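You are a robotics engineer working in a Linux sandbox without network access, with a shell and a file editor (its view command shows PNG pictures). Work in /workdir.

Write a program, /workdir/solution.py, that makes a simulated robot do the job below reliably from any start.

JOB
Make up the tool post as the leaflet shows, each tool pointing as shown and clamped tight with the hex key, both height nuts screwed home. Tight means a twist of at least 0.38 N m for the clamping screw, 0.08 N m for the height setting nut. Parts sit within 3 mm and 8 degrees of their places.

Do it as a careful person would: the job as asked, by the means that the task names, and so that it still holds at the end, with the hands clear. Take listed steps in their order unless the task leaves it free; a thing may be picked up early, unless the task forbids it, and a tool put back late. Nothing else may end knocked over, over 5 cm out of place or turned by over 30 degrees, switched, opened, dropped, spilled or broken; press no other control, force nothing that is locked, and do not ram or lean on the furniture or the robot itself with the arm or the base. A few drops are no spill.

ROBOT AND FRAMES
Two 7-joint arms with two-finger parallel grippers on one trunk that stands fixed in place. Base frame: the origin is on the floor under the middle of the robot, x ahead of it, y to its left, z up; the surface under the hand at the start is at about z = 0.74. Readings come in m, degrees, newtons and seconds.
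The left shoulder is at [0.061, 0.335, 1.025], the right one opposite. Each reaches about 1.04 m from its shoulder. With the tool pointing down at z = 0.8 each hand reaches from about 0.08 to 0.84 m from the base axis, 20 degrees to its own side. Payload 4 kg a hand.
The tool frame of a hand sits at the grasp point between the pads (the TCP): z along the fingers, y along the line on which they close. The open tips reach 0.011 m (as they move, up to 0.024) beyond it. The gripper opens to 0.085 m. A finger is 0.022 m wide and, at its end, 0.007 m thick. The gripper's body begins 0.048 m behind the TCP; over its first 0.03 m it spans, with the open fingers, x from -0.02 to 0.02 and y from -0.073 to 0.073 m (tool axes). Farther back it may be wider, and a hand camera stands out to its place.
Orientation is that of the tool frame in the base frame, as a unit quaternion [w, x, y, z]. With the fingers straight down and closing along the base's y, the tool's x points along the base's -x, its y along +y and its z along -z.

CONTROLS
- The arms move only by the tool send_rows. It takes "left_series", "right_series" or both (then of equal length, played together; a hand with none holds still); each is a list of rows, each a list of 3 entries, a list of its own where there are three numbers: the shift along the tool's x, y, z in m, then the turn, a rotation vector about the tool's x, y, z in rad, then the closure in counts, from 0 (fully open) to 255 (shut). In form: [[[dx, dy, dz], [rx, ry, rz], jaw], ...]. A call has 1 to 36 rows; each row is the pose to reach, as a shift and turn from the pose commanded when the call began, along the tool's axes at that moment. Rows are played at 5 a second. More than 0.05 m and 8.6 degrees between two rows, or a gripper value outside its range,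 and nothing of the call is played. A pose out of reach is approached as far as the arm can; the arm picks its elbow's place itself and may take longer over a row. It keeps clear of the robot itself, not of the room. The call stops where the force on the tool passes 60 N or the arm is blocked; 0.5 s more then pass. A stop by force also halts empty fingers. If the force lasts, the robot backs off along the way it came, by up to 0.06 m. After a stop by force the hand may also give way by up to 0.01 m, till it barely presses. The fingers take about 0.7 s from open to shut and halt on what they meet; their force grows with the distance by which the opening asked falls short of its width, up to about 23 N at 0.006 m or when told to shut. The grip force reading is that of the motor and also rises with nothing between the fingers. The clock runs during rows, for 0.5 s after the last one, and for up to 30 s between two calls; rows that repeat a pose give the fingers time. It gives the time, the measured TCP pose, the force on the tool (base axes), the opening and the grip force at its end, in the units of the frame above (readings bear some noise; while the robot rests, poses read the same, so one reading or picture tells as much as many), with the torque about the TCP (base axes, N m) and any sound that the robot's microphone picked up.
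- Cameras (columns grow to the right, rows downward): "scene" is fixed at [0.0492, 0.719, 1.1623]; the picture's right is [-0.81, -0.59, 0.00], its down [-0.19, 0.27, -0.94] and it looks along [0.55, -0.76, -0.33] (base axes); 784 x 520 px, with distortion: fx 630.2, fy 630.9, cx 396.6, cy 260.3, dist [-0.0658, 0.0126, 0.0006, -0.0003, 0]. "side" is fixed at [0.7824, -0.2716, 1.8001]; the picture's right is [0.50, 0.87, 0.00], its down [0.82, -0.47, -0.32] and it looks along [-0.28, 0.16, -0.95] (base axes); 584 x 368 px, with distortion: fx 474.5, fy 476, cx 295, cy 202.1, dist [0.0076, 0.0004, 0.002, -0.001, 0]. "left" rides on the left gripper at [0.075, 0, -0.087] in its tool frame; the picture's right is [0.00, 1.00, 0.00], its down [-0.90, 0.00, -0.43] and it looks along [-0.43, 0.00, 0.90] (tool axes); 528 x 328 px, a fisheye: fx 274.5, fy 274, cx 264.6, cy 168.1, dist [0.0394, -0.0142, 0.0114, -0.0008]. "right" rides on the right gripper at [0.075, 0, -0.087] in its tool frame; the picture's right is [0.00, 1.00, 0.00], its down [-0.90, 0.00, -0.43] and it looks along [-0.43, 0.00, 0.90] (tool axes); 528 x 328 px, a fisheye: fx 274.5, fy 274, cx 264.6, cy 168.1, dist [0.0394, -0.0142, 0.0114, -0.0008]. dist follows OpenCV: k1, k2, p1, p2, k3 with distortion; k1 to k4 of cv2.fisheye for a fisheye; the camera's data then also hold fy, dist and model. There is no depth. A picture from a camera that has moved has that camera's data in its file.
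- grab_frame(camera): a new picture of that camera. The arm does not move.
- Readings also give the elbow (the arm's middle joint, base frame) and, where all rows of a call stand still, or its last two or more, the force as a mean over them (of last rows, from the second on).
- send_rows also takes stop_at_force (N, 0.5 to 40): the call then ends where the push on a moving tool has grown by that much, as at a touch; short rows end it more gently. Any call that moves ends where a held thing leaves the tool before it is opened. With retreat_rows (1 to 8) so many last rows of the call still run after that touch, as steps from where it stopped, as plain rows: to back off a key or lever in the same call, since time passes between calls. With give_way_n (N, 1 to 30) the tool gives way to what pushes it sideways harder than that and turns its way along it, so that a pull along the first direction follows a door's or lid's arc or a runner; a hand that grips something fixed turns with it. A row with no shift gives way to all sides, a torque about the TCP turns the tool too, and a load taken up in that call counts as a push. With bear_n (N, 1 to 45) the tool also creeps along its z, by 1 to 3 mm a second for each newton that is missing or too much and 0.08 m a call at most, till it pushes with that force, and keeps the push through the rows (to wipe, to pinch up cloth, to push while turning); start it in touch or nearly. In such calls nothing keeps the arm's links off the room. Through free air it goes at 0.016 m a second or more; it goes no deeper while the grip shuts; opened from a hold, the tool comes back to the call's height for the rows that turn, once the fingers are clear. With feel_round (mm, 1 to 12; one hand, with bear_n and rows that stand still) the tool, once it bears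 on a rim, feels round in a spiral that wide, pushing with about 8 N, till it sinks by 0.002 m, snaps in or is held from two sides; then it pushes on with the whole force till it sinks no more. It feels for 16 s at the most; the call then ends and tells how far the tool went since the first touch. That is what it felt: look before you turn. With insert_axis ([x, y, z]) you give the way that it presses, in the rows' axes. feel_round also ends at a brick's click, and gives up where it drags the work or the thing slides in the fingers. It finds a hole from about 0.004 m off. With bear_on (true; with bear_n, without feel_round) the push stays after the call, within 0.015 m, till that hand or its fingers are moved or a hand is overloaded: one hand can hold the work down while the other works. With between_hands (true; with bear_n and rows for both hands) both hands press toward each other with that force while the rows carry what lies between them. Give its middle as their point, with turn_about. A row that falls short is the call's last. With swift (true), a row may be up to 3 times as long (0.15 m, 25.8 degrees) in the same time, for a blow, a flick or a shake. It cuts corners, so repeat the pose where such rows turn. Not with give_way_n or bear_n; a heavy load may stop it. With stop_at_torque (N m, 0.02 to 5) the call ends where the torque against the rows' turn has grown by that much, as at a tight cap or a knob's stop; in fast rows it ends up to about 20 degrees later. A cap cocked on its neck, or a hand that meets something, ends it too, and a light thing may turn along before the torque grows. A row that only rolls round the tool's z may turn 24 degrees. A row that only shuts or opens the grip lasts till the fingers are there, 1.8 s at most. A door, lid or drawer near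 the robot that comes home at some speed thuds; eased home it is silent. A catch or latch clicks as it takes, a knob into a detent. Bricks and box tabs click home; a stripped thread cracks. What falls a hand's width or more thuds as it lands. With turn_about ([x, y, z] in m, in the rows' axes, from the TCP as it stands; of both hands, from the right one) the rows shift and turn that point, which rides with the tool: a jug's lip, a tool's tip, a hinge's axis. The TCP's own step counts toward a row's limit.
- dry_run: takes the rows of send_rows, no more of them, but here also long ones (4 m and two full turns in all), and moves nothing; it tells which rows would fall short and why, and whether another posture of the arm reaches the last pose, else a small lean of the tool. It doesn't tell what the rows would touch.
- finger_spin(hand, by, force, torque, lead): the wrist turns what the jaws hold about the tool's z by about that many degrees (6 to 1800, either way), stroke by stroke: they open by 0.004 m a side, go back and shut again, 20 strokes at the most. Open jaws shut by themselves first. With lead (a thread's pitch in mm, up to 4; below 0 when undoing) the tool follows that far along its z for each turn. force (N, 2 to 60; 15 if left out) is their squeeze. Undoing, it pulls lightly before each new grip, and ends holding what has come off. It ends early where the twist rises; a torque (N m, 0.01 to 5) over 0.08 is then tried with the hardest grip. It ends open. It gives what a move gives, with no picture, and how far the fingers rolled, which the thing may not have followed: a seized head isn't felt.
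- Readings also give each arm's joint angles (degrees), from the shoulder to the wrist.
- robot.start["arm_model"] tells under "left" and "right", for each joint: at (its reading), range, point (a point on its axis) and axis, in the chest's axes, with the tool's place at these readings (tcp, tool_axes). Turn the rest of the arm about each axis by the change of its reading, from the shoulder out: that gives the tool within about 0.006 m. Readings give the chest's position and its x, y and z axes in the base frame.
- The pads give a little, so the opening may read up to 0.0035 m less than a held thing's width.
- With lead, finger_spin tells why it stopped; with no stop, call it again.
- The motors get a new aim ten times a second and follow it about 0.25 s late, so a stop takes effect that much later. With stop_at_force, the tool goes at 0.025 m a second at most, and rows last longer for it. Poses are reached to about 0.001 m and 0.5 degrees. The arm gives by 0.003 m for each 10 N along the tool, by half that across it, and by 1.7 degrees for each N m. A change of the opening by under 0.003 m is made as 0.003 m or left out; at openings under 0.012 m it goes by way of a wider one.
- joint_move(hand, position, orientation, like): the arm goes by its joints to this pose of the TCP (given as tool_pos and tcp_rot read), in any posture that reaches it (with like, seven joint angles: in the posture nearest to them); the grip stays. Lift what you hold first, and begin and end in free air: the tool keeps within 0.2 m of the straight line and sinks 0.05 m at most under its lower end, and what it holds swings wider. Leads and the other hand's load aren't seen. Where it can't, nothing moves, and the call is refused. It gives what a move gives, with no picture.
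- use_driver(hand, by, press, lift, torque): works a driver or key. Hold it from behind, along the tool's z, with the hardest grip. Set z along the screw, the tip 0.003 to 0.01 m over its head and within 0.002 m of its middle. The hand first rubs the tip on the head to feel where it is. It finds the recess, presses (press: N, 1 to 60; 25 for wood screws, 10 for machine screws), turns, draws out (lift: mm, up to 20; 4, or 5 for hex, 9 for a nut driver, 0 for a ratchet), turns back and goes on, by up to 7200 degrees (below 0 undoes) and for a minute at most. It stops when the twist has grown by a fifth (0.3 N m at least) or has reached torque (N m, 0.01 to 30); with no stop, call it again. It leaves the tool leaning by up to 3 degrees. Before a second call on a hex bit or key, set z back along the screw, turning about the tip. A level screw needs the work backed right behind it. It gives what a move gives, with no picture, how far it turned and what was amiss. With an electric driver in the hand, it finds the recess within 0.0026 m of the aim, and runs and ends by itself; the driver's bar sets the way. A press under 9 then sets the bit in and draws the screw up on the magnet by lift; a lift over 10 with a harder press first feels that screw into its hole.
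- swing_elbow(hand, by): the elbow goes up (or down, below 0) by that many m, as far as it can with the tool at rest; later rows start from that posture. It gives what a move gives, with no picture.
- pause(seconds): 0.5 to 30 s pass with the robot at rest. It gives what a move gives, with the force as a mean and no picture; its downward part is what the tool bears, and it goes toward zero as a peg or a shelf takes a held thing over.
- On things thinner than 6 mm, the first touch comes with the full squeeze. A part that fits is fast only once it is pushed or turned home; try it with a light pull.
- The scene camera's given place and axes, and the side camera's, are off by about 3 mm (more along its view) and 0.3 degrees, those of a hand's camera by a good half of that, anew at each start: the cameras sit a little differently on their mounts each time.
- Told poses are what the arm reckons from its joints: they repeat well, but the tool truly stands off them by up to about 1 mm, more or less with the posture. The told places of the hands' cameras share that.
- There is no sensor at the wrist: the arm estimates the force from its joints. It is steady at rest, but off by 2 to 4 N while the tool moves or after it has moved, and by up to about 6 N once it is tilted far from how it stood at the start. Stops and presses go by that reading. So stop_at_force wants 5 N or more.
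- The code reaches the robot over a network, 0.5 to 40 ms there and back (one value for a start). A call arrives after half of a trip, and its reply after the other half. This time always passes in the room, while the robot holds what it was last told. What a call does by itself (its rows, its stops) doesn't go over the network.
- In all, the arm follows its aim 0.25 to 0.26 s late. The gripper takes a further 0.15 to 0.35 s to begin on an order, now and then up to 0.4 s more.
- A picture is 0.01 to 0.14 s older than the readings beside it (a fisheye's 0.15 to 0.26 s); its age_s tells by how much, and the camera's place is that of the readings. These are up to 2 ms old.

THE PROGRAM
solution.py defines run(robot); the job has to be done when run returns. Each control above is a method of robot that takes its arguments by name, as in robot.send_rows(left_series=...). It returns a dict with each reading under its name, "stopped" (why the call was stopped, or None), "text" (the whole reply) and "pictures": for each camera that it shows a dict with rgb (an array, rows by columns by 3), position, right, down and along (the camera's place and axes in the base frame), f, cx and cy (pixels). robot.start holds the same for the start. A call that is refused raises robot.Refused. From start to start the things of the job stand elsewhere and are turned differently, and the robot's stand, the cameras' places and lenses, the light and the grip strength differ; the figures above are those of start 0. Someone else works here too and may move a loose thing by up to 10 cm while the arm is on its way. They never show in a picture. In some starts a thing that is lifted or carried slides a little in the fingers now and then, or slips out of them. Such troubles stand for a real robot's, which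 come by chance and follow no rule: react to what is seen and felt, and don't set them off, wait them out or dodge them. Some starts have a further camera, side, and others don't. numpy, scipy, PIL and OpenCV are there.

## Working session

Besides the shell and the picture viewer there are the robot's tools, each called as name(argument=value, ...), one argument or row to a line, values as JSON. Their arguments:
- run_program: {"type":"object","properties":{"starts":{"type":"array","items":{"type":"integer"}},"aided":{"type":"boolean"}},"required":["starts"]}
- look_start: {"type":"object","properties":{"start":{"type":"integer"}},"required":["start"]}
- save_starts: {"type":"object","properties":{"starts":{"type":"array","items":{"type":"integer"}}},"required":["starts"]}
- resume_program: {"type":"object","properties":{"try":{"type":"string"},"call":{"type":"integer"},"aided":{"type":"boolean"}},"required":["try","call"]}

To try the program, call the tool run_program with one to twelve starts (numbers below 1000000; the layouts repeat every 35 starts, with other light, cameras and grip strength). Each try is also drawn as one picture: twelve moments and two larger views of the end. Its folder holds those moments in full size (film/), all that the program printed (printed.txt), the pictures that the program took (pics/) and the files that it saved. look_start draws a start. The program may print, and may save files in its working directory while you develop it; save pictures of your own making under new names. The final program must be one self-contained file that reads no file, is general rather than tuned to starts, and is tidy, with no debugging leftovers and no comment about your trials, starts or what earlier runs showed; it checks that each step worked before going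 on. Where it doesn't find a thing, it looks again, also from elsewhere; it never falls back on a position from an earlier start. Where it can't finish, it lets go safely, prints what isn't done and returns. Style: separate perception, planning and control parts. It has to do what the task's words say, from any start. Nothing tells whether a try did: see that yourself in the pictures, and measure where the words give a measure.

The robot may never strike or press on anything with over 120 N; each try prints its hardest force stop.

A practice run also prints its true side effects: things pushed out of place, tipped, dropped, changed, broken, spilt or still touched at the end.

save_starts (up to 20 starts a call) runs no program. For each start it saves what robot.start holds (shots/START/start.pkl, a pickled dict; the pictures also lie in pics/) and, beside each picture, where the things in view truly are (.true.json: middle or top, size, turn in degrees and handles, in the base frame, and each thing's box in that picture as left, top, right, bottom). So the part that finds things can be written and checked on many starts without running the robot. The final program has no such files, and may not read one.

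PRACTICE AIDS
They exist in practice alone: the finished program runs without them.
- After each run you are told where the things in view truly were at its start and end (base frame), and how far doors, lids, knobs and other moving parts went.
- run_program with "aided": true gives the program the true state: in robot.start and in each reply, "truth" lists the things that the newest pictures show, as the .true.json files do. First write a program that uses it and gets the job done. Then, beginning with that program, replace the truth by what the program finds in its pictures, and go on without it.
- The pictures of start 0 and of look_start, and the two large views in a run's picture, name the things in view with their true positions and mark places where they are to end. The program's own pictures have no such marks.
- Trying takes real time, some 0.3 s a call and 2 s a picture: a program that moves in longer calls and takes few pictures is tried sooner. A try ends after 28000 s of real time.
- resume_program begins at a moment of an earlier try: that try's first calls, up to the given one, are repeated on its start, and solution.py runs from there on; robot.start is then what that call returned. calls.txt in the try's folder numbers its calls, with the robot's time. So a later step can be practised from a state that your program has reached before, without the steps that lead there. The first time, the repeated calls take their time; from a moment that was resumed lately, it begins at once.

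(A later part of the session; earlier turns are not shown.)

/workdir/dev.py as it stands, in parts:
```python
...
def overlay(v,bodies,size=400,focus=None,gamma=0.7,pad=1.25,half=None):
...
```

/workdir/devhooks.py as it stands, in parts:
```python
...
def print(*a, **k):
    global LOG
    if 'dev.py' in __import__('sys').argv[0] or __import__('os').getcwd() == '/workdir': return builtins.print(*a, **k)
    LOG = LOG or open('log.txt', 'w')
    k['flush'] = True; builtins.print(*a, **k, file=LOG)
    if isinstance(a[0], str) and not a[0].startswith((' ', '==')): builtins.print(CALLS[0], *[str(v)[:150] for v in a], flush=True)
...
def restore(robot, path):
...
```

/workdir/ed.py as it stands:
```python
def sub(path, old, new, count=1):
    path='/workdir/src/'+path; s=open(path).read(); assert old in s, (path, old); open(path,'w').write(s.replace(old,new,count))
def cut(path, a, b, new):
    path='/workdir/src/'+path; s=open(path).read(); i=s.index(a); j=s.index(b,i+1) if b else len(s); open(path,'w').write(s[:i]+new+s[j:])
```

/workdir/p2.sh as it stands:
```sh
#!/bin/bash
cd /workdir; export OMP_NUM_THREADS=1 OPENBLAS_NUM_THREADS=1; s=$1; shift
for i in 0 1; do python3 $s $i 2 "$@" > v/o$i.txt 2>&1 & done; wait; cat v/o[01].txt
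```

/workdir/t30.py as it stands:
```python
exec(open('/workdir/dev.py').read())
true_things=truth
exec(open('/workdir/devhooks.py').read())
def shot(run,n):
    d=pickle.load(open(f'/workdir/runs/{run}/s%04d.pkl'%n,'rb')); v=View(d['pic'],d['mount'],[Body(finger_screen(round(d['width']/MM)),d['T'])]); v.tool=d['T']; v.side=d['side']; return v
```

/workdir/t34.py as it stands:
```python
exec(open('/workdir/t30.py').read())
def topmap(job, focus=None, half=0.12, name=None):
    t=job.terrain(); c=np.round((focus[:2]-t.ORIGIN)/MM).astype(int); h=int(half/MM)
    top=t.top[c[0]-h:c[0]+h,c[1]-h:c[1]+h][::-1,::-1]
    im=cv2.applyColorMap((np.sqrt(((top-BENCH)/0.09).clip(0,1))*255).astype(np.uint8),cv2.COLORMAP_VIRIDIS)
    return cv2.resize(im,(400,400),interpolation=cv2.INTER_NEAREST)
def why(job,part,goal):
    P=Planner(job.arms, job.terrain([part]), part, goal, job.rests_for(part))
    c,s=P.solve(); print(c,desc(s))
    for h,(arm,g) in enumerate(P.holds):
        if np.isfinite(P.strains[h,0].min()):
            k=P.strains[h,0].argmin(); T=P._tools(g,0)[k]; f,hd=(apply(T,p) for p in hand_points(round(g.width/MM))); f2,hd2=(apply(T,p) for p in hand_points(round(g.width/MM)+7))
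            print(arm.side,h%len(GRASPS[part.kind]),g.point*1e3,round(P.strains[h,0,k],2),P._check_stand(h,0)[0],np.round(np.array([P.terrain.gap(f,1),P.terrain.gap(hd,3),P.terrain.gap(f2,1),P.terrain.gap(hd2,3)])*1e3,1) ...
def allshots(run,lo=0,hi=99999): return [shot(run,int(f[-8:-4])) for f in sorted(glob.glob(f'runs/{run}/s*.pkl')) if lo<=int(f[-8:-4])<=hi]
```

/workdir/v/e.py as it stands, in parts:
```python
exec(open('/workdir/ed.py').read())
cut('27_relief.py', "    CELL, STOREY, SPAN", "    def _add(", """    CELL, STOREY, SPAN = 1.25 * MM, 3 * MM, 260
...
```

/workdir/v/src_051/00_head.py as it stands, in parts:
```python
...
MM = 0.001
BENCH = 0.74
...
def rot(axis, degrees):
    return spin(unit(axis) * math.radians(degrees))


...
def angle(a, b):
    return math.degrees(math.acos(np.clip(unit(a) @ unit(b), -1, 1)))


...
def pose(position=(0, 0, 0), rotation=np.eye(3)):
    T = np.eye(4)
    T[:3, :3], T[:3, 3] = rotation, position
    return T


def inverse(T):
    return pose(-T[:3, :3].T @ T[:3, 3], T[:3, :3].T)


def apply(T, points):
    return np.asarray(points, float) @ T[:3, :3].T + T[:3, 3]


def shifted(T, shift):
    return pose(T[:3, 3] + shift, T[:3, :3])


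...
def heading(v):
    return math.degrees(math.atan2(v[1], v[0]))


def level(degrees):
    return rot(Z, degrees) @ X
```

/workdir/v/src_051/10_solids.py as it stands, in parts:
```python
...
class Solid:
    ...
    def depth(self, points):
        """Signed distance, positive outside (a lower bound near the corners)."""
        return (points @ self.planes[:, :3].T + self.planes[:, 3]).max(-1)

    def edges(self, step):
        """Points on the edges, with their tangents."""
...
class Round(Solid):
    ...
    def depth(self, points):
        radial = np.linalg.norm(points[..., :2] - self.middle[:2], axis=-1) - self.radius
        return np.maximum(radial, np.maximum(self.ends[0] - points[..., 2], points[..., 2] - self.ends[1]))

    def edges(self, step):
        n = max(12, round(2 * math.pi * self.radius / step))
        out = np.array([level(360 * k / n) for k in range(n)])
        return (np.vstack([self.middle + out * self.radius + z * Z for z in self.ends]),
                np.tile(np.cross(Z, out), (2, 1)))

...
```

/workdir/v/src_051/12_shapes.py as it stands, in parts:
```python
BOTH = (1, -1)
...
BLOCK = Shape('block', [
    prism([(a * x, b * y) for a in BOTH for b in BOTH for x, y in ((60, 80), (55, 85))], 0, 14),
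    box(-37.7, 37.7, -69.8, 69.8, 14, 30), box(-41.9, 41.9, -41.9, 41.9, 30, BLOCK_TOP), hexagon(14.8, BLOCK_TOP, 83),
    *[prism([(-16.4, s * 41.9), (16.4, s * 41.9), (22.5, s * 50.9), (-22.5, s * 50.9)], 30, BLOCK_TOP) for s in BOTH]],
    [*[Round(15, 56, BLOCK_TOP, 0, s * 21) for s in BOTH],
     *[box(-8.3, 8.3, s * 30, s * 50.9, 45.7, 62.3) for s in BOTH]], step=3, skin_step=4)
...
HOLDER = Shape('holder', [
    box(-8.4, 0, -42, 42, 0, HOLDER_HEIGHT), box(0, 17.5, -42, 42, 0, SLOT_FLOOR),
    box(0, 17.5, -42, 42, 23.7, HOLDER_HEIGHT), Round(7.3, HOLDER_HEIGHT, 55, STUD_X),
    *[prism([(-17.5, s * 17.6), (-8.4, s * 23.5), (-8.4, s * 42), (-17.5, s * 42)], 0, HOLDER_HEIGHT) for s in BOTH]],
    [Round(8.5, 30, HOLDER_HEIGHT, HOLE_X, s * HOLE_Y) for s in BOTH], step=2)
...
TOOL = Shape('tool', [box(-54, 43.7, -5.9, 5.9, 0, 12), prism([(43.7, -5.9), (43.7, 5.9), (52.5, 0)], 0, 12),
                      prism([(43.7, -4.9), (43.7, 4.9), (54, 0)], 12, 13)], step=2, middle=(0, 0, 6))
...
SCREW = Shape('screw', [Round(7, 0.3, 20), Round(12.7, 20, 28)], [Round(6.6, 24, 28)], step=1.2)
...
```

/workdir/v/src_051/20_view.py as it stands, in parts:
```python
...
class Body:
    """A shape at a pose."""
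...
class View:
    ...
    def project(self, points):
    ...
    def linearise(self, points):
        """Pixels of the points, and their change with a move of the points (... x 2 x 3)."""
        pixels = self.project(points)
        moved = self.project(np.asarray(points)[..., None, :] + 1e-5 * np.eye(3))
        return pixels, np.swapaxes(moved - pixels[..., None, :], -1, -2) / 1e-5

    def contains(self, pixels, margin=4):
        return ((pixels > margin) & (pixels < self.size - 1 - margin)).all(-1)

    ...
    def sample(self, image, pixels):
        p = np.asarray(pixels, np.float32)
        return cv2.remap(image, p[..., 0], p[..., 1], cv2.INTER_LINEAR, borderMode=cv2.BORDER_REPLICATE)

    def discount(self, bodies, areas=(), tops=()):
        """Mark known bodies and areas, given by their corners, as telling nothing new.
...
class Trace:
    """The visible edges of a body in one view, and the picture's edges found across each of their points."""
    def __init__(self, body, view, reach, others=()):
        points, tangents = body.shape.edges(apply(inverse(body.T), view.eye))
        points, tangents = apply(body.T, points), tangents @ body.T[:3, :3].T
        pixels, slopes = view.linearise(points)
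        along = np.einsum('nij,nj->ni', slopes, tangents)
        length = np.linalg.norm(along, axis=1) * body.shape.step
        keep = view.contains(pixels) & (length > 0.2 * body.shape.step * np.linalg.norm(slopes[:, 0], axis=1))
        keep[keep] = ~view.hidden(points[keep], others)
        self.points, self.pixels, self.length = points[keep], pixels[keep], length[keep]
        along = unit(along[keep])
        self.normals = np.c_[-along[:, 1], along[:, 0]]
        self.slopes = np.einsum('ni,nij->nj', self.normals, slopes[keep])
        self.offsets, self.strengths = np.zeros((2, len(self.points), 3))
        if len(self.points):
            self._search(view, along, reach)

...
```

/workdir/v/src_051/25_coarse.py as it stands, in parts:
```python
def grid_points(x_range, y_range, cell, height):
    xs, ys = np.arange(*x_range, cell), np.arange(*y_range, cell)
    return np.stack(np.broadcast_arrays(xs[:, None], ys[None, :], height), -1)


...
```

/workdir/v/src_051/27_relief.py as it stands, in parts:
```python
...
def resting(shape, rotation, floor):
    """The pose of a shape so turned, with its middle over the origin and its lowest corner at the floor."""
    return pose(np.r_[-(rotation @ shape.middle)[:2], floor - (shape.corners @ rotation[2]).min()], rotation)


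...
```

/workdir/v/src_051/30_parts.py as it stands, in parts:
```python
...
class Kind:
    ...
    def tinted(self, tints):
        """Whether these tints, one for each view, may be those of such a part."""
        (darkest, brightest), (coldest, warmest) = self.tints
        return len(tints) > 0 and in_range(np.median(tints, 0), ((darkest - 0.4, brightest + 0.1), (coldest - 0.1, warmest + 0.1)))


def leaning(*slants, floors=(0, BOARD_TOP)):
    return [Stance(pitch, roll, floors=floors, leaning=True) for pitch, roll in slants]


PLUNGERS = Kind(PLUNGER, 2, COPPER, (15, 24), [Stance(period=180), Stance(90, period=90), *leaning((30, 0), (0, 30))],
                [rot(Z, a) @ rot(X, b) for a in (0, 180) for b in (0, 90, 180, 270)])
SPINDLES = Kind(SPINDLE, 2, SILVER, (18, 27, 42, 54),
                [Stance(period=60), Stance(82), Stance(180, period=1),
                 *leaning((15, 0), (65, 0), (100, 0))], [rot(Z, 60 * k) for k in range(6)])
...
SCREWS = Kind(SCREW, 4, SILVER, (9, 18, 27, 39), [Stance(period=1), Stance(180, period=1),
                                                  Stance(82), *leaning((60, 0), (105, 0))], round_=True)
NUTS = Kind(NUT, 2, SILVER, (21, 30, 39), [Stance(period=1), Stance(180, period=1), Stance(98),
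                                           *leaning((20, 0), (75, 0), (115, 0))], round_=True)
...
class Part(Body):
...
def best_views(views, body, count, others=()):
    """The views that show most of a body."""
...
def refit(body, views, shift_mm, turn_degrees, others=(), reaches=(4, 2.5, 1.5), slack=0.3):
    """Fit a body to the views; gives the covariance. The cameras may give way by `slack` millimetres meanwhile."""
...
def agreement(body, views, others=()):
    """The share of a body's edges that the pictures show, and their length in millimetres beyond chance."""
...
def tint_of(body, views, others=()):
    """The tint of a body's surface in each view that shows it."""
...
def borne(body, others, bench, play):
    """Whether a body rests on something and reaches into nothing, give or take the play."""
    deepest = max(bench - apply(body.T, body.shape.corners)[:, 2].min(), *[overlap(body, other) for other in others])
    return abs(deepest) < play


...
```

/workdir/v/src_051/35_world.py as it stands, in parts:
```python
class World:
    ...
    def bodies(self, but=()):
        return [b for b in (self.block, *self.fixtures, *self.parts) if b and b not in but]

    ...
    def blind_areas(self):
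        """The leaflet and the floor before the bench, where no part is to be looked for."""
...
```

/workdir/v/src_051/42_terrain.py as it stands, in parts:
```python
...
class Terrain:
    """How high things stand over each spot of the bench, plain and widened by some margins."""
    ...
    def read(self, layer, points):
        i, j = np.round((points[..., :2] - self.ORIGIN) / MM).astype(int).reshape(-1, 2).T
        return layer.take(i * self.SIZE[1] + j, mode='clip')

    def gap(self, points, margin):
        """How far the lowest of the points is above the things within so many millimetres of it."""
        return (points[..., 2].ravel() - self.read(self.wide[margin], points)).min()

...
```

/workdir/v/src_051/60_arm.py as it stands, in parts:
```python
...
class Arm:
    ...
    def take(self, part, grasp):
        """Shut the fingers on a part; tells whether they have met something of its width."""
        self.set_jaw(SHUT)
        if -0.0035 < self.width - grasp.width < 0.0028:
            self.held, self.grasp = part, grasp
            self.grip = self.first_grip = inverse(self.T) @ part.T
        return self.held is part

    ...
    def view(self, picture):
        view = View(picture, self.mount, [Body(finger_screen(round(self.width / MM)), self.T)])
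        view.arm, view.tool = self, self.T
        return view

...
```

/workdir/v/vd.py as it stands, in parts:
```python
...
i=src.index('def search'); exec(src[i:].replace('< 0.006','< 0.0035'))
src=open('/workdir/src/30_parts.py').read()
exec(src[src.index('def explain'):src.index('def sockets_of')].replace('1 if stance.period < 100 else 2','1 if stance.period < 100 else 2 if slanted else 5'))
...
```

```bash
cd /workdir && cat > src/31_comb.py <<'E'


class Window:
    """A square of a view about a spot: for each pixel and each of some directions, how much better than by chance an edge fits."""

    BINS, HALF = 12, 80

    def __init__(self, view, spot):
        self.view, self.corner = view, np.round(view.project(spot)) - self.HALF
        steps = np.dstack(np.meshgrid(*[np.arange(2 * self.HALF, dtype=np.float32)] * 2))
        patch = view.sample(view.smooth, self.corner + steps)
        usable = view.contains(self.corner + steps) & (view.sample(view.fresh, self.corner + steps) > 0)
        gx, gy = (cv2.Sobel(patch, cv2.CV_32F, *order, scale=0.125) for order in ((1, 0), (0, 1)))
        layers = []
        for x, y, _ in (level(180 * k / self.BINS) for k in range(self.BINS)):
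            across, along = (np.linalg.norm(g, axis=2).astype(np.float32) for g in (gy * x - gx * y, gx * x + gy * y))
            crest = across >= np.maximum(*[view.sample(across, steps + sign * np.array([-y, x])) for sign in BOTH])
            contrast = (across - along).clip(0) ** 2 / (patch.mean(2) + 20) * (crest & usable)
            layer = cv2.GaussianBlur(cv2.dilate(contrast / (contrast + view.faint ** 2), np.ones((3, 3))), (0, 0), 0.8)
            layers.append((layer - cv2.blur(layer, (25, 25)) - 0.1) * usable)
        self.layers = np.array(layers, np.float32)

    def scores(self, body, shifts):
        """How well the body's edges fit, with the body moved by each of the shifts."""
        points, tangents = body.shape.edges(apply(inverse(body.T), self.view.eye))
        pixels, slopes = self.view.linearise(apply(body.T, points))
        along = np.einsum('nij,nj->ni', slopes, tangents @ body.T[:3, :3].T)
        bins = np.round(np.arctan2(along[:, 1], along[:, 0]) / math.pi * self.BINS).astype(int) % self.BINS
        strides = [1, 2 * self.HALF]
        places = np.round(pixels - self.corner).astype(int) @ strides + bins * self.layers[0].size
        moves = np.round(shifts @ slopes.mean(0).T).astype(int) @ strides
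        lengths = np.linalg.norm(along, axis=1)
        return self.layers.take(moves[:, None] + places, mode='clip') @ (lengths / lengths.sum())


def comb(kind, views, spots, others, bench, most=6):
    """Fits of a small part, found by trying each of its stances on each of some spots of one level, a few centimetres apart."""
    middle = spots.mean(0)
    shown = best_views(views, Body(SCREW, pose(middle)), 4, others)
    windows = [Window(view, middle + 0.008 * Z) for view in shown]
    guesses = []
    for stance in kind.stances * bool(windows):
        for yaw in range(0, stance.period, 15):
            body = Body(kind.shape, shifted(resting(kind.shape, rot(Z, yaw) @ stance.rotation, 0), middle))
            scores = sum(window.scores(body, spots - middle) for window in windows) / len(windows)
            guesses.append((scores.max(), shifted(body.T, spots[scores.argmax()] - middle), stance))
    guesses.sort(key=lambda guess: -guess[0])
    likely = (guess for guess in guesses[:8 * most] if guess[0] > 0.03 and borne(Body(kind.shape, guess[1]), others, bench, 0.004))
    for score, T, stance in itertools.islice(likely, most):
        part = Part(kind, T)
        refit(part, shown, stance.shift_mm, stance.turn_degrees, others)
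        part.worth = part.evidence * part.match * (0.8 if stance.leaning else 1)
        part.score = score    # dev
        if borne(part, others, bench, 0.003) and kind.tinted(tint_of(part, shown, others)):
            yield part


def spots_about(point, half, others, bench):
    """Spots within a square on which a small part may rest, in one group for each level that lies open there."""
    cells = point * [1, 1, 0] + grid_points((-half, half), (-half, half), 0.0015, bench).reshape(-1, 3)
    near = [body for body in others if np.linalg.norm((body.middle - point)[:2]) < body.shape.radius + 2 * half]
    levels = np.round((Terrain(near, bench, 0).heights(cells) - bench) / MM)
    for height, count in zip(*np.unique(levels, return_counts=True)):
        if count > 30:
            close = cKDTree(cells[levels == height]).query(cells)[0] < 0.012
            yield cells[close] + height * MM * Z
E
python3 - <<'E'
exec(open('/workdir/ed.py').read())
sub('src/42_terrain.py','''    def gap(self, points, margin):''','''    def heights(self, points):
        return self.read(self.top, points)

    def gap(self, points, margin):''')
sub('src/30_parts.py','*leaning((60, 0), (105, 0))], round_=True)','*leaning((50, 0), (65, 0), (105, 0), (120, 0))], round_=True)')
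E
cat ed.py; grep -n "def grid_points" -A6 src/*.py
cat > t83.py <<'E'
exec(open('/workdir/t34.py').read())
CASES=[('051_start28/c0579',580,631,[0.698,0.215,0.75]),('051_start28/c0647',648,699,[0.698,0.215,0.75]),('051_start28/c0715',716,768,[0.698,0.215,0.75]),
('051_start32/c0500',501,554,[0.547,-0.403,0.751]),('051_start32/c0570',571,622,[0.547,-0.403,0.751]),('051_start32/c0638',639,690,[0.547,-0.403,0.751]),('051_start32/c0638',691,698,[0.547,-0.403,0.751]),
('051_start25/c0546',567,581,[0.621,-0.057,0.813]),('051_start25/c0641',660,676,[0.621,-0.057,0.813]),('051_start25/c0546',547,566,[0.621,-0.057,0.813])]
for state,lo,hi,true in CASES:
    true=np.array(true); job=restore(None,state); w=job.world; views=allshots(state.split('/')[0],lo,hi)
    top=bool(true[2]>0.8); tops=(BLOCK,HOLDER,TOOL)*top
    known=[b for b in w.bodies() if not(getattr(b,'kind',None) is SCREWS and np.linalg.norm((b.middle-true)[:2])<0.014)]
    for v in views: v.discount(known,() if top else w.blind_areas(),tops)
    t=time.process_time(); res=[p for spots in spots_about(true+[0.005,-0.006,0],0.015,known,BENCH) for p in comb(SCREWS,views,spots,known,BENCH)]
    print(state,'%.1f s'%(time.process_time()-t))
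    for p in sorted(res,key=lambda p:-p.worth)[:4]: print('   score %.3f'%p.score,np.round((p.middle-true)/MM,1),'tilt',round(angle(p.T[:3,2],Z)),'head',round(heading(p.T[:3,2])),'match %.2f ev %.1f'%(p.match,p.evidence))
E
python3 t83.py
```

```text
def sub(path, old, new, count=1):
    path='/workdir/src/'+path; s=open(path).read(); assert old in s, (path, old); open(path,'w').write(s.replace(old,new,count))
def cut(path, a, b, new):
    path='/workdir/src/'+path; s=open(path).read(); i=s.index(a); j=s.index(b,i+1) if b else len(s); open(path,'w').write(s[:i]+new+s[j:])
src/25_coarse.py:1:def grid_points(x_range, y_range, cell, height):
src/25_coarse.py-2-    xs, ys = np.arange(*x_range, cell), np.arange(*y_range, cell)
src/25_coarse.py-3-    return np.stack(np.broadcast_arrays(xs[:, None], ys[None, :], height), -1)
src/25_coarse.py-4-
src/25_coarse.py-5-
src/25_coarse.py-6-def spot_block(views, bench):
src/25_coarse.py-7-    """Where the blue foot plate is, to a centimetre or two; None if no view shows it."""Traceback (most recent call last):
  File "<stdin>", line 2, in <module>
  File "<string>", line 2, in sub
FileNotFoundError: [Errno 2] No such file or directory: '/workdir/src/src/42_terrain.py'
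Traceback (most recent call last):
  File "/workdir/t83.py", line 10, in <module>
    t=time.process_time(); res=[p for spots in spots_about(true+[0.005,-0.006,0],0.015,known,BENCH) for p in comb(SCREWS,views,spots,known,BENCH)]
                                               ~~~~~~~~~~~^^^^^^^^^^^^^^^^^^^^^^^^^^^^^^^^^^^^^^^^^
  File "/workdir/src/31_comb.py", line 62, in spots_about
    levels = np.round((Terrain(near, bench, 0).heights(cells) - bench) / MM)
                       ^^^^^^^^^^^^^^^^^^^^^^^^^^^^^^^
AttributeError: 'Terrain' object has no attribute 'heights'
```

```bash
cd /workdir && python3 - <<'E'
exec(open('/workdir/ed.py').read())
sub('30_parts.py','*leaning((60, 0), (105, 0))], round_=True)','*leaning((50, 0), (65, 0), (105, 0), (120, 0))], round_=True)')
cut('31_comb.py','def spots_about',None,'''def spots_about(point, half, others, bench):
    """Spots within a square on which a small part may rest, in one group for each level that lies open there."""
    cells = point * [1, 1, 0] + grid_points((-half, half), (-half, half), 0.0015, 0).reshape(-1, 3)
    levels = np.full(len(cells), bench)
    for body in others:
        for solid in body.shape.solids:
            top = apply(body.T, solid.corners)[:, 2].max()
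            levels[(levels < top) & (solid.depth(apply(inverse(body.T), cells + (top - 0.5 * MM) * Z)) < 0)] = top
    levels = np.round(levels, 3)
    for height, count in zip(*np.unique(levels, return_counts=True)):
        if count > 30:
            yield cells[cKDTree(cells[levels == height]).query(cells)[0] < 0.012] + height * Z
''')
E
python3 t83.py
```

```text
051_start28/c0579 1.1 s
   score 0.207 [ 1.7  0.1 -0.7] tilt 104 head 138 match 0.66 ev 36.3
   score 0.247 [ 1.6  0.1 -0.7] tilt 105 head 138 match 0.65 ev 35.5
   score 0.194 [2.2 0.4 1.3] tilt 115 head 142 match 0.65 ev 35.1
   score 0.200 [2.2 0.4 1.5] tilt 116 head 142 match 0.61 ev 29.2
051_start28/c0647 1.1 s
   score 0.219 [1.7 0.2 0.1] tilt 105 head 138 match 0.56 ev 27.3
   score 0.163 [2.5 0.7 1.9] tilt 114 head 144 match 0.50 ev 22.0
   score 0.196 [2.5 0.7 1.8] tilt 116 head 142 match 0.49 ev 20.4
   score 0.165 [4.6 4.2 0.9] tilt 102 head 147 match 0.45 ev 16.0
051_start28/c0715 1.1 s
   score 0.238 [ 1.7  0.  -0.3] tilt 106 head 137 match 0.54 ev 25.2
   score 0.190 [ 1.8 -0.  -0.1] tilt 106 head 137 match 0.53 ev 25.0
   score 0.153 [2.6 0.8 0.8] tilt 108 head 145 match 0.51 ev 22.7
   score 0.155 [ 1.9  0.2 -0.5] tilt 107 head 135 match 0.51 ev 22.5
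051_start32/c0500 0.8 s
   score 0.175 [-1.3 -0.6  0.6] tilt 51 head 135 match 0.44 ev 13.8
   score 0.157 [ 0.7  0.9 -0.9] tilt 62 head 140 match 0.43 ev 12.1
   score 0.144 [ 3.2 -1.9  3.5] tilt 82 head 152 match 0.37 ev 7.2
   score 0.123 [ 2.4 -2.1  3. ] tilt 82 head 138 match 0.37 ev 6.9
051_start32/c0570 1.0 s
   score 0.171 [-1.5 -0.6  0.3] tilt 50 head 131 match 0.43 ev 13.4
   score 0.177 [ 1.5  2.4 -2. ] tilt 62 head 155 match 0.43 ev 10.2
   score 0.170 [ 1.1  2.8 -0.1] tilt 51 head 152 match 0.38 ev 6.9
   score 0.163 [-1.  -0.9 -1.3] tilt 63 head 132 match 0.37 ev 6.0
051_start32/c0638 1.0 s
   score 0.179 [ 0.8  1.  -0.5] tilt 61 head 142 match 0.47 ev 14.4
   score 0.205 [-1.5  0.2 -1. ] tilt 54 head 132 match 0.41 ev 11.1
   score 0.138 [-1.4  0.  -1.7] tilt 57 head 131 match 0.41 ev 9.5
   score 0.106 [ 3.5 -1.3  3.3] tilt 82 head 145 match 0.33 ev 2.8
051_start32/c0638 0.5 s
   score 0.176 [1.2 1.1 1.4] tilt 56 head 144 match 0.43 ev 13.4
   score 0.171 [2.  0.3 0.2] tilt 66 head 149 match 0.41 ev 11.2
   score 0.117 [2.6 3.  3.1] tilt 57 head 150 match 0.41 ev 10.8
   score 0.190 [2.  2.9 1.3] tilt 54 head 151 match 0.41 ev 10.4
051_start25/c0546 0.6 s
   score 0.148 [ 0.9  1.  -0.5] tilt 82 head -131 match 0.63 ev 11.2
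   score 0.123 [ 1.5  0.3 -0.5] tilt 82 head -124 match 0.52 ev 7.9
   score 0.099 [-2.6 -6.7  8. ] tilt 179 head -144 match 0.34 ev 1.2
   score 0.088 [ 4.2 -2.  -0. ] tilt 82 head -141 match 0.32 ev 0.5
051_start25/c0641 0.6 s
   score 0.107 [0.5 0.3 0. ] tilt 82 head -126 match 0.62 ev 15.7
   score 0.137 [ 0.9 -0.  -0.1] tilt 82 head -123 match 0.55 ev 12.2
   score 0.106 [12.2 -5.3  3.4] tilt 75 head 147 match 0.42 ev 4.6
   score 0.089 [2.9 1.1 4.1] tilt 102 head -128 match 0.37 ev 3.3
051_start25/c0546 0.6 s
   score 0.156 [1.1 0.1 0.2] tilt 82 head -127 match 0.55 ev 15.7
   score 0.159 [1.1 0.1 0.2] tilt 82 head -126 match 0.55 ev 15.6
   score 0.111 [1.2 0.  0.8] tilt 79 head -126 match 0.56 ev 16.9
   score 0.114 [1.2 0.1 0.9] tilt 79 head -126 match 0.55 ev 16.6
```

```bash
cd /workdir && grep -H "found on block" runs/0[45]*/log.txt | awk '{print $1,$2,$6,$7,$8,$9,$10,$11}' | sed 's/runs.//; s/.log.txt://' | awk '{c[$1]++; if (c[$1]<=3) print}' | cut -c1-110; cat > t84.py <<'E'
exec(open('/workdir/t34.py').read())
CASES=[('051_start25/c0546',567,581,SCREWS,[0.621,-0.057,0.813]),('051_start25/c0641',660,676,SCREWS,[0.621,-0.057,0.813]),('051_start25/c0546',547,566,SCREWS,[0.621,-0.057,0.813]),
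('051_start28/c0579',632,646,SCREWS,None),('051_start28/c0647',700,714,SCREWS,None),('051_start32/c0500',555,569,SCREWS,None),('051_start32/c0570',623,637,SCREWS,None),
('051_start28/c0579',632,646,NUTS,None),('051_start28/c0579',632,646,SPINDLES,None),('051_start28/c0579',632,646,PLUNGERS,None),('051_start32/c0500',555,569,NUTS,None),('051_start32/c0500',555,569,SPINDLES,None)]
for state,lo,hi,kind,true in CASES[int(sys.argv[1])::int(sys.argv[2])]:
    job=restore(None,state); w=job.world; views=allshots(state.split('/')[0],lo,hi); tops=(BLOCK,HOLDER,TOOL)
    known=[b for b in w.bodies() if not(true and getattr(b,'kind',None) is SCREWS and np.linalg.norm((b.middle-true)[:2])<0.014)]
    for v in views: v.discount(known,(),tops)
    t=time.process_time(); res=[p for x in np.arange(-45,46,30) for y in np.arange(-75,76,30) for spots in spots_about(apply(w.block.T,[x*MM,y*MM,0]),0.015,known,BENCH) for p in comb(kind,views,spots,known,BENCH,3)]
    print(state,kind.name,len(views),'%.1f s'%(time.process_time()-t))
    for p in sorted(res,key=lambda p:-p.worth)[:4]: print('   ','TRUE' if true and np.linalg.norm(p.middle-true)<0.004 else '    ','score %.3f'%p.score,np.round(apply(inverse(w.block.T),p.middle)/MM),'tilt',round(angle(p.T[:3,2],Z)),'match %.2f ev %.1f'%(p.match,p.evidence))
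E
./p2.sh t84.py
```

```text
049_start11 1176 []     
049_start11 1434 []     
049_start14 492 []     
049_start14 560 []     
049_start14 680 []     
049_start21 737 []     
049_start21 838 []     
049_start22 777 []     
050_start23 1067 []     
051_start25 581 []     
051_start25 676 []     
051_start25 769 []     
051_start26 1169 []     
051_start28 646 []     
051_start28 714 []     
051_start28 783 []     
051_start32 569 []     
051_start32 637 []     
051_start25/c0546 screw 5 20.1 s
    TRUE score 0.128 [-33.  64.  73.] tilt 82 match 0.65 ev 13.5
    TRUE score 0.111 [-33.  64.  74.] tilt 81 match 0.64 ev 13.8
         score 0.148 [-23. -86.  20.] tilt 82 match 0.45 ev 15.0
    TRUE score 0.127 [-33.  63.  73.] tilt 82 match 0.54 ev 9.4
051_start25/c0546 screw 6 19.7 s
    TRUE score 0.176 [-32.  63.  74.] tilt 82 match 0.63 ev 22.7
    TRUE score 0.170 [-33.  63.  74.] tilt 82 match 0.58 ev 19.4
    TRUE score 0.138 [-32.  63.  75.] tilt 80 match 0.62 ev 22.1
    TRUE score 0.089 [-32.  64.  76.] tilt 89 match 0.52 ev 16.0
051_start28/c0647 screw 5 24.3 s
         score 0.068 [-53.  52.  23.] tilt 78 match 0.48 ev 13.1
         score 0.108 [-44. -89.  23.] tilt 66 match 0.35 ev 4.7
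         score 0.101 [-49. -89.  10.] tilt 66 match 0.33 ev 3.0
         score 0.072 [-32.  88.  13.] tilt 50 match 0.34 ev 2.5
051_start32/c0570 screw 5 29.3 s
         score 0.124 [ 20. -81.  19.] tilt 82 match 0.54 ev 17.8
         score 0.112 [54. 66. 19.] tilt 82 match 0.59 ev 15.2
         score 0.114 [54. 66. 19.] tilt 82 match 0.57 ev 14.3
         score 0.144 [-39. -90.  26.] tilt 114 match 0.42 ev 10.8
051_start28/c0579 spindle 5 22.0 s
         score 0.057 [ 4. 82. 24.] tilt 82 match 0.33 ev 2.5
         score 0.051 [-10.  82.  26.] tilt 97 match 0.33 ev 3.0
         score 0.047 [24. 83. 26.] tilt 100 match 0.30 ev -0.1
         score 0.047 [-56. -69.  29.] tilt 65 match 0.29 ev -0.8
051_start32/c0500 nut 5 25.9 s
         score 0.070 [-58. -61.  31.] tilt 74 match 0.30 ev 0.4
         score 0.031 [-34. -86.  34.] tilt 18 match 0.21 ev -13.5
         score 0.036 [-34. -86.  34.] tilt 19 match 0.18 ev -16.9
         score 0.037 [-39. -87.  27.] tilt 98 match 0.14 ev -30.1
051_start25/c0641 screw 6 21.7 s
    TRUE score 0.121 [-34.  63.  74.] tilt 82 match 0.63 ev 15.7
    TRUE score 0.153 [-33.  63.  73.] tilt 82 match 0.55 ev 12.1
         score 0.109 [-21. -88.  23.] tilt 70 match 0.41 ev 11.1
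         score 0.112 [-24. -86.  20.] tilt 82 match 0.39 ev 9.3
051_start28/c0579 screw 5 29.5 s
         score 0.114 [41. 76. 19.] tilt 82 match 0.50 ev 12.0
         score 0.081 [-61. -59.  26.] tilt 60 match 0.48 ev 8.8
         score 0.071 [-28. -83.  23.] tilt 67 match 0.42 ev 7.8
         score 0.063 [-26. -85.  23.] tilt 67 match 0.40 ev 7.9
051_start32/c0500 screw 5 32.2 s
         score 0.163 [39. 78. 19.] tilt 82 match 0.55 ev 15.2
         score 0.154 [-35. -90.  27.] tilt 117 match 0.48 ev 15.6
         score 0.187 [-38. -89.  25.] tilt 103 match 0.44 ev 11.2
         score 0.129 [-29. -83.  23.] tilt 74 match 0.47 ev 7.1
051_start28/c0579 nut 5 23.9 s
         score 0.050 [-61. -13.  32.] tilt 75 match 0.34 ev 7.7
         score 0.034 [-55. -62.  27.] tilt 98 match 0.33 ev 1.8
         score 0.061 [-60. -63.  31.] tilt 120 match 0.21 ev -9.9
         score 0.033 [-59. -30.  33.] tilt 74 match 0.15 ev -15.8
051_start28/c0579 plunger 5 12.7 s
051_start32/c0500 spindle 5 23.6 s
         score 0.051 [-42. -82.  24.] tilt 82 match 0.38 ev 6.0
         score 0.052 [-42. -82.  26.] tilt 97 match 0.37 ev 6.1
         score 0.074 [ 25. -84.  24.] tilt 82 match 0.34 ev 4.3
         score 0.062 [ 26. -84.  26.] tilt 94 match 0.34 ev 5.0
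```

```bash
cd /workdir && cat > t85.py <<'E'
exec(open('/workdir/t34.py').read())
CASES=[('051_start25/c0546',567,581,[-23,-86]),('051_start32/c0570',623,637,[20,-81]),('051_start32/c0570',623,637,[54,66]),('051_start32/c0500',555,569,[39,78]),('051_start28/c0647',700,714,[-53,52])]
ims=[]
for state,lo,hi,(x,y) in CASES:
    kind=SCREWS;job=restore(None,state); w=job.world; views=allshots(state.split('/')[0],lo,hi); tops=(BLOCK,HOLDER,TOOL)
    known=w.bodies()
    for v in views: v.discount(known,(),tops)
    res=[p for spots in spots_about(apply(w.block.T,[x*MM,y*MM,0]),0.015,known,BENCH) for p in comb(kind,views,spots,known,BENCH,3)]
    p=max(res,key=lambda p:p.worth); shown=best_views(views,p,5,known)
    print(p.match,p.evidence,tint_of(p,shown,known).tolist(),[len(Trace(p,v,2,known).points) for v in shown],[len(Trace(p,v,2).points) for v in shown])
    row=[overlay(v,[p,*known],300,half=45) for v in shown]; ims.append(np.hstack(row+[row[0]*0]*(5-len(row))))
cv2.imwrite('v/a.png',np.vstack(ims))
E
python3 t85.py
```

```text
0.4470436289641707 14.292640735317391 [[-0.3160012364387512, 0.014809279702603817], [-0.173450767993927, 0.001579904928803444]] [94, 68] [112, 108]
0.4688065067414584 12.154068485385004 [[-0.4994645118713379, -0.026714473962783813]] [83] [110]
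0.09713388652746058 -8.155217761596084 [[-0.10744810849428177, -0.12619251012802124], [-0.17608113586902618, -0.13633286952972412], [-0.22236394882202148, -0.15041673183441162], [-0.12446092069149017, -0.134354829788208]] [118, 116, 101, 68] [118, 116, 107, 69]
0.27388114912726297 -1.4260892576514412 [[-0.08653862029314041, -0.028516102582216263], [-0.19078388810157776, -0.10133740305900574], [0.039521634578704834, 0.005857593379914761]] [92, 95, 91] [111, 113, 119]
0.2740320926191165 -1.3555247652821187 [[-0.1700274497270584, -0.025273539125919342], [-0.4882885217666626, -0.05054047703742981]] [90, 61] [113, 106]
```

View /workdir/v/a.png

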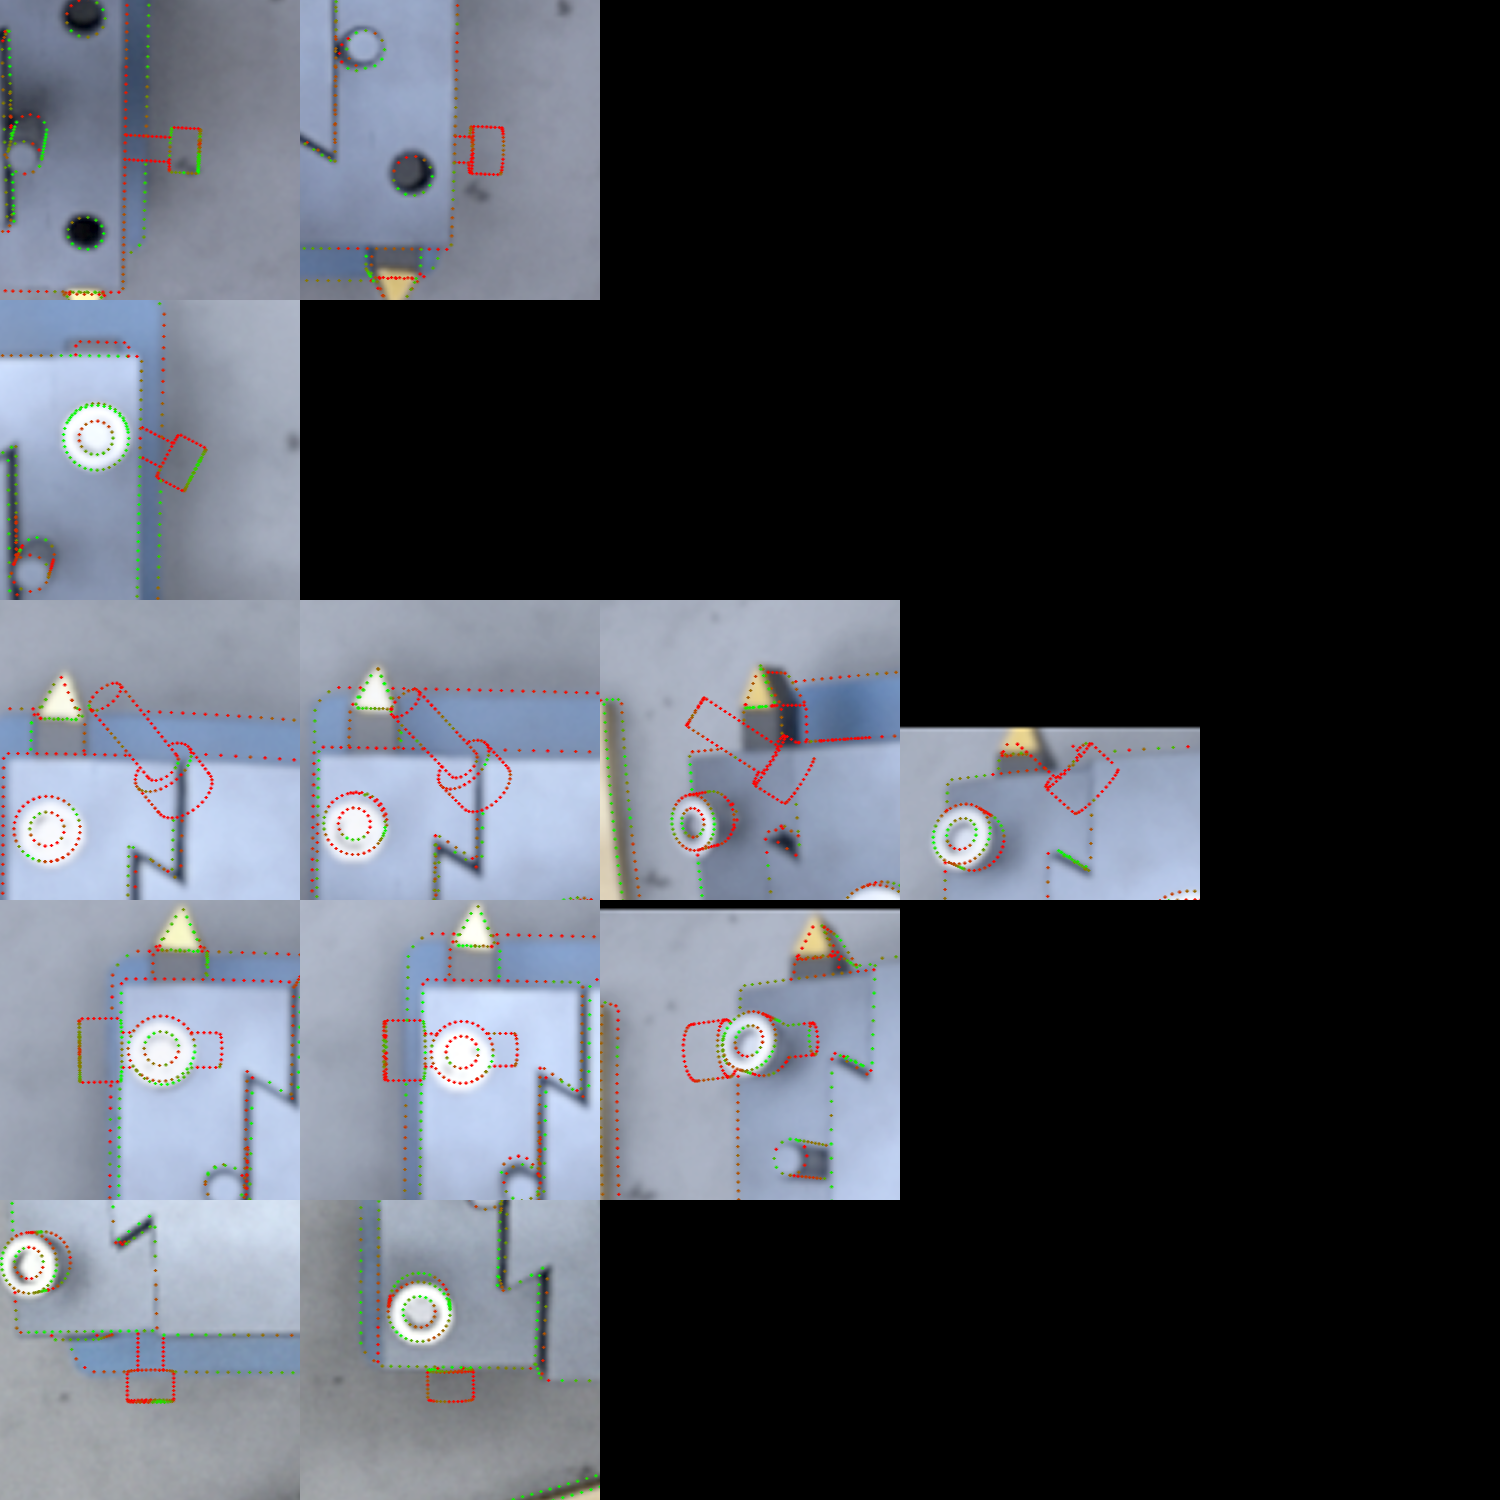

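```bash
cd /workdir && python3 - <<'E'
exec(open('/workdir/ed.py').read())
sub('31_comb.py','''    for stance in kind.stances * bool(windows):''','''    for stance in kind.stances * (len(windows) > 1):''')
sub('31_comb.py','''        if borne(part, others, bench, 0.003) and kind.tinted(tint_of(part, shown, others)):
            yield part''','''        part.each = np.round([agreement(part, [view], others)[0] for view in shown], 2)    # dev
        if (part.match > 0.42 and sum(agreement(part, [view], others)[0] > 0.4 for view in shown) > 1
                and borne(part, others, bench, 0.003) and kind.tinted(tint_of(part, shown, others))):
            yield part''')
sub('31_comb.py','< 0.012] + height','< 0.009] + height')
E
sed -i "s/ev %.1f'%(p.match,p.evidence))/ev %.1f'%(p.match,p.evidence),p.each)/" t83.py t84.py; python3 t83.py | grep -A1 start | grep -v '^--'; ./p2.sh t84.py
```

```text
051_start28/c0579 1.4 s
   score 0.207 [2.3 0.3 1.4] tilt 115 head 142 match 0.65 ev 35.9 [0.51 0.48 0.67 0.54]
051_start28/c0647 1.7 s
   score 0.228 [1.7 0.2 0.1] tilt 105 head 138 match 0.56 ev 27.3 [0.44 0.47 0.45 0.61]
051_start28/c0715 1.3 s
   score 0.228 [ 1.7  0.  -0.3] tilt 106 head 137 match 0.54 ev 25.2 [0.38 0.4  0.57 0.63]
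051_start32/c0500 0.9 s
   score 0.157 [ 0.7  0.9 -0.9] tilt 62 head 140 match 0.43 ev 12.1 [0.45 0.41 0.41]
051_start32/c0570 1.2 s
   score 0.177 [ 1.5  2.4 -2. ] tilt 62 head 155 match 0.43 ev 10.2 [0.27 0.33 0.51 0.52]
051_start32/c0638 1.2 s
   score 0.179 [ 0.8  1.  -0.5] tilt 61 head 142 match 0.47 ev 14.4 [0.48 0.42 0.45 0.4 ]
051_start32/c0638 0.6 s
   score 0.176 [1.2 1.1 1.4] tilt 56 head 144 match 0.43 ev 13.4 [0.42 0.44]
051_start25/c0546 0.7 s
   score 0.148 [ 0.9  1.  -0.5] tilt 82 head -131 match 0.63 ev 11.2 [0.68 0.54 0.33 0.  ]
051_start25/c0641 0.7 s
   score 0.107 [0.5 0.3 0. ] tilt 82 head -126 match 0.62 ev 15.7 [0.51 0.43 0.   0.51]
051_start25/c0546 0.8 s
   score 0.156 [1.1 0.1 0.2] tilt 82 head -127 match 0.55 ev 15.7 [0.62 0.38 0.4  0.59]
051_start25/c0546 screw 5 24.7 s
    TRUE score 0.141 [-33.  64.  73.] tilt 82 match 0.65 ev 13.5 [0.66 0.52 0.34]
    TRUE score 0.102 [-33.  64.  74.] tilt 81 match 0.64 ev 13.8 [0.67 0.55 0.28]
    TRUE score 0.113 [-33.  63.  73.] tilt 82 match 0.54 ev 9.4 [0.51 0.53 0.66]
    TRUE score 0.089 [-31.  63.  75.] tilt 87 match 0.58 ev 8.7 [0.63 0.46 0.58 0.  ]
051_start25/c0546 screw 6 21.9 s
    TRUE score 0.161 [-32.  63.  74.] tilt 82 match 0.63 ev 22.7 [0.6  0.53 0.46 0.52]
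    TRUE score 0.176 [-33.  63.  74.] tilt 82 match 0.58 ev 19.4 [0.5  0.59 0.46 0.53]
    TRUE score 0.138 [-32.  63.  75.] tilt 80 match 0.62 ev 22.1 [0.65 0.57 0.58 0.52]
    TRUE score 0.082 [-32.  64.  76.] tilt 89 match 0.52 ev 16.0 [0.51 0.58 0.56 0.46]
051_start28/c0647 screw 5 25.7 s
051_start32/c0570 screw 5 24.0 s
051_start28/c0579 spindle 5 23.0 s
051_start32/c0500 nut 5 29.3 s
051_start25/c0641 screw 6 23.0 s
    TRUE score 0.115 [-34.  63.  74.] tilt 82 match 0.63 ev 15.7 [0.5  0.43 0.51 0.  ]
    TRUE score 0.146 [-33.  63.  73.] tilt 82 match 0.55 ev 12.1 [0.46 0.44 0.48 0.  ]
051_start28/c0579 screw 5 21.6 s
051_start32/c0500 screw 5 25.5 s
051_start28/c0579 nut 5 25.5 s
051_start28/c0579 plunger 5 12.2 s
051_start32/c0500 spindle 5 22.5 s
```

```bash
cd /workdir && grep -h finger_spin runs/04[5-9]*/log.txt runs/05*/log.txt | grep -o "stopped: [^']*" | sed 's/at about.*//' | sort | uniq -c; grep -A3 "hold nothing" runs/04[5-9]*/log.txt runs/05*/log.txt | grep -E "height|hold nothing" | cut -c1-150 | head -30; grep -h -E "^[a-z].*: " runs/04[7-9]*/log.txt runs/05*/log.txt | sed 's/^[^:]*: //' | grep -v '^fit\|^tighten' | sort | uniq -c | sort -rn | head -40
```

```text
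     97 stopped: it turns too hard, or the strokes slip, 
     17 stopped: the grip shut on nothing
      7 stopped: the jaws are shut, and hold nothing
     32 stopped: the twist at the wrist rose to the torque asked for
runs/048_start13/log.txt:  # 667 2437.7 finger_spin ['fingers rolled: 0.0', 'strokes: 0', 'stopped: the jaws are shut, and hold nothing'] [2.  0.2 1.2
runs/048_start13/log.txt-   672 height 8.98 [2.  0.4 0.9] 
runs/048_start13/log.txt:  # 684 2464.3 finger_spin ['fingers rolled: 0.0', 'strokes: 0', 'stopped: the jaws are shut, and hold nothing'] [1.5 0.1 0.3
runs/048_start13/log.txt-   689 height 8.78 [1.1 0.8 0.8] 
runs/048_start13/log.txt:  # 695 2482.3 finger_spin ['fingers rolled: 0.0', 'strokes: 0', 'stopped: the jaws are shut, and hold nothing'] [ 0.  -0.8  
runs/048_start13/log.txt-   700 height 8.78 [2.  0.3 2.4] 
runs/048_start13/log.txt:  # 706 2500.4 finger_spin ['fingers rolled: 0.0', 'strokes: 0', 'stopped: the jaws are shut, and hold nothing'] [2.1 1.4 1.6
runs/048_start13/log.txt-   711 height 8.88 [1.1 0.8 0.5] 
runs/048_start13/log.txt:  # 723 2526.0 finger_spin ['fingers rolled: 0.0', 'strokes: 0', 'stopped: the jaws are shut, and hold nothing'] [2.2 0.8 1.6
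runs/048_start13/log.txt-   728 height 8.98 [1.8 1.1 1.7] 
runs/051_start25/log.txt:  # 539 780.8 finger_spin ['fingers rolled: 0.0', 'strokes: 0', 'stopped: the jaws are shut, and hold nothing'] [-0.6  1.6  0
runs/051_start25/log.txt-   544 height -4.36 [0.5 1.2 2.7] 
runs/051_start32/log.txt:  # 722 1576.4 finger_spin ['fingers rolled: 0.0', 'strokes: 0', 'stopped: the jaws are shut, and hold nothing'] [ 0.2 -0.6 -
runs/051_start32/log.txt-   728 height -0.61 [-1.5 -4.  14.9] 
     54 a key is not where it should be
     51 a screw is not where it should be
     23 a tool is not where it should be
     21 a plunger is not where it should be
     18 a holder is not where it should be
     11 a spindle is not where it should be
     10 no screw is to be seen
      9 the hand did not get to its place
      9 the fingers did not get hold of the key
      8 the screw is not to be seen
      8 no holder is to be seen
      7 the fingers did not get hold of the screw
      6 the holder has not slid home
      3 the screw did not run down its thread
      3 the key did not get into the screw
      3 the hand met something on its way
      3 the fingers did not get hold of the spindle
      2 the key did not get the screw tight
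      2 the holder did not go in
      2 no key is to be seen
      1 there is no free way for the hand
      1 the spindle could not be turned square
      1 the plunger stands proud
      1 the holder did not get into the right grasp
      1 the fingers did not get hold of the plunger
      1 a nut is not where it should be
```

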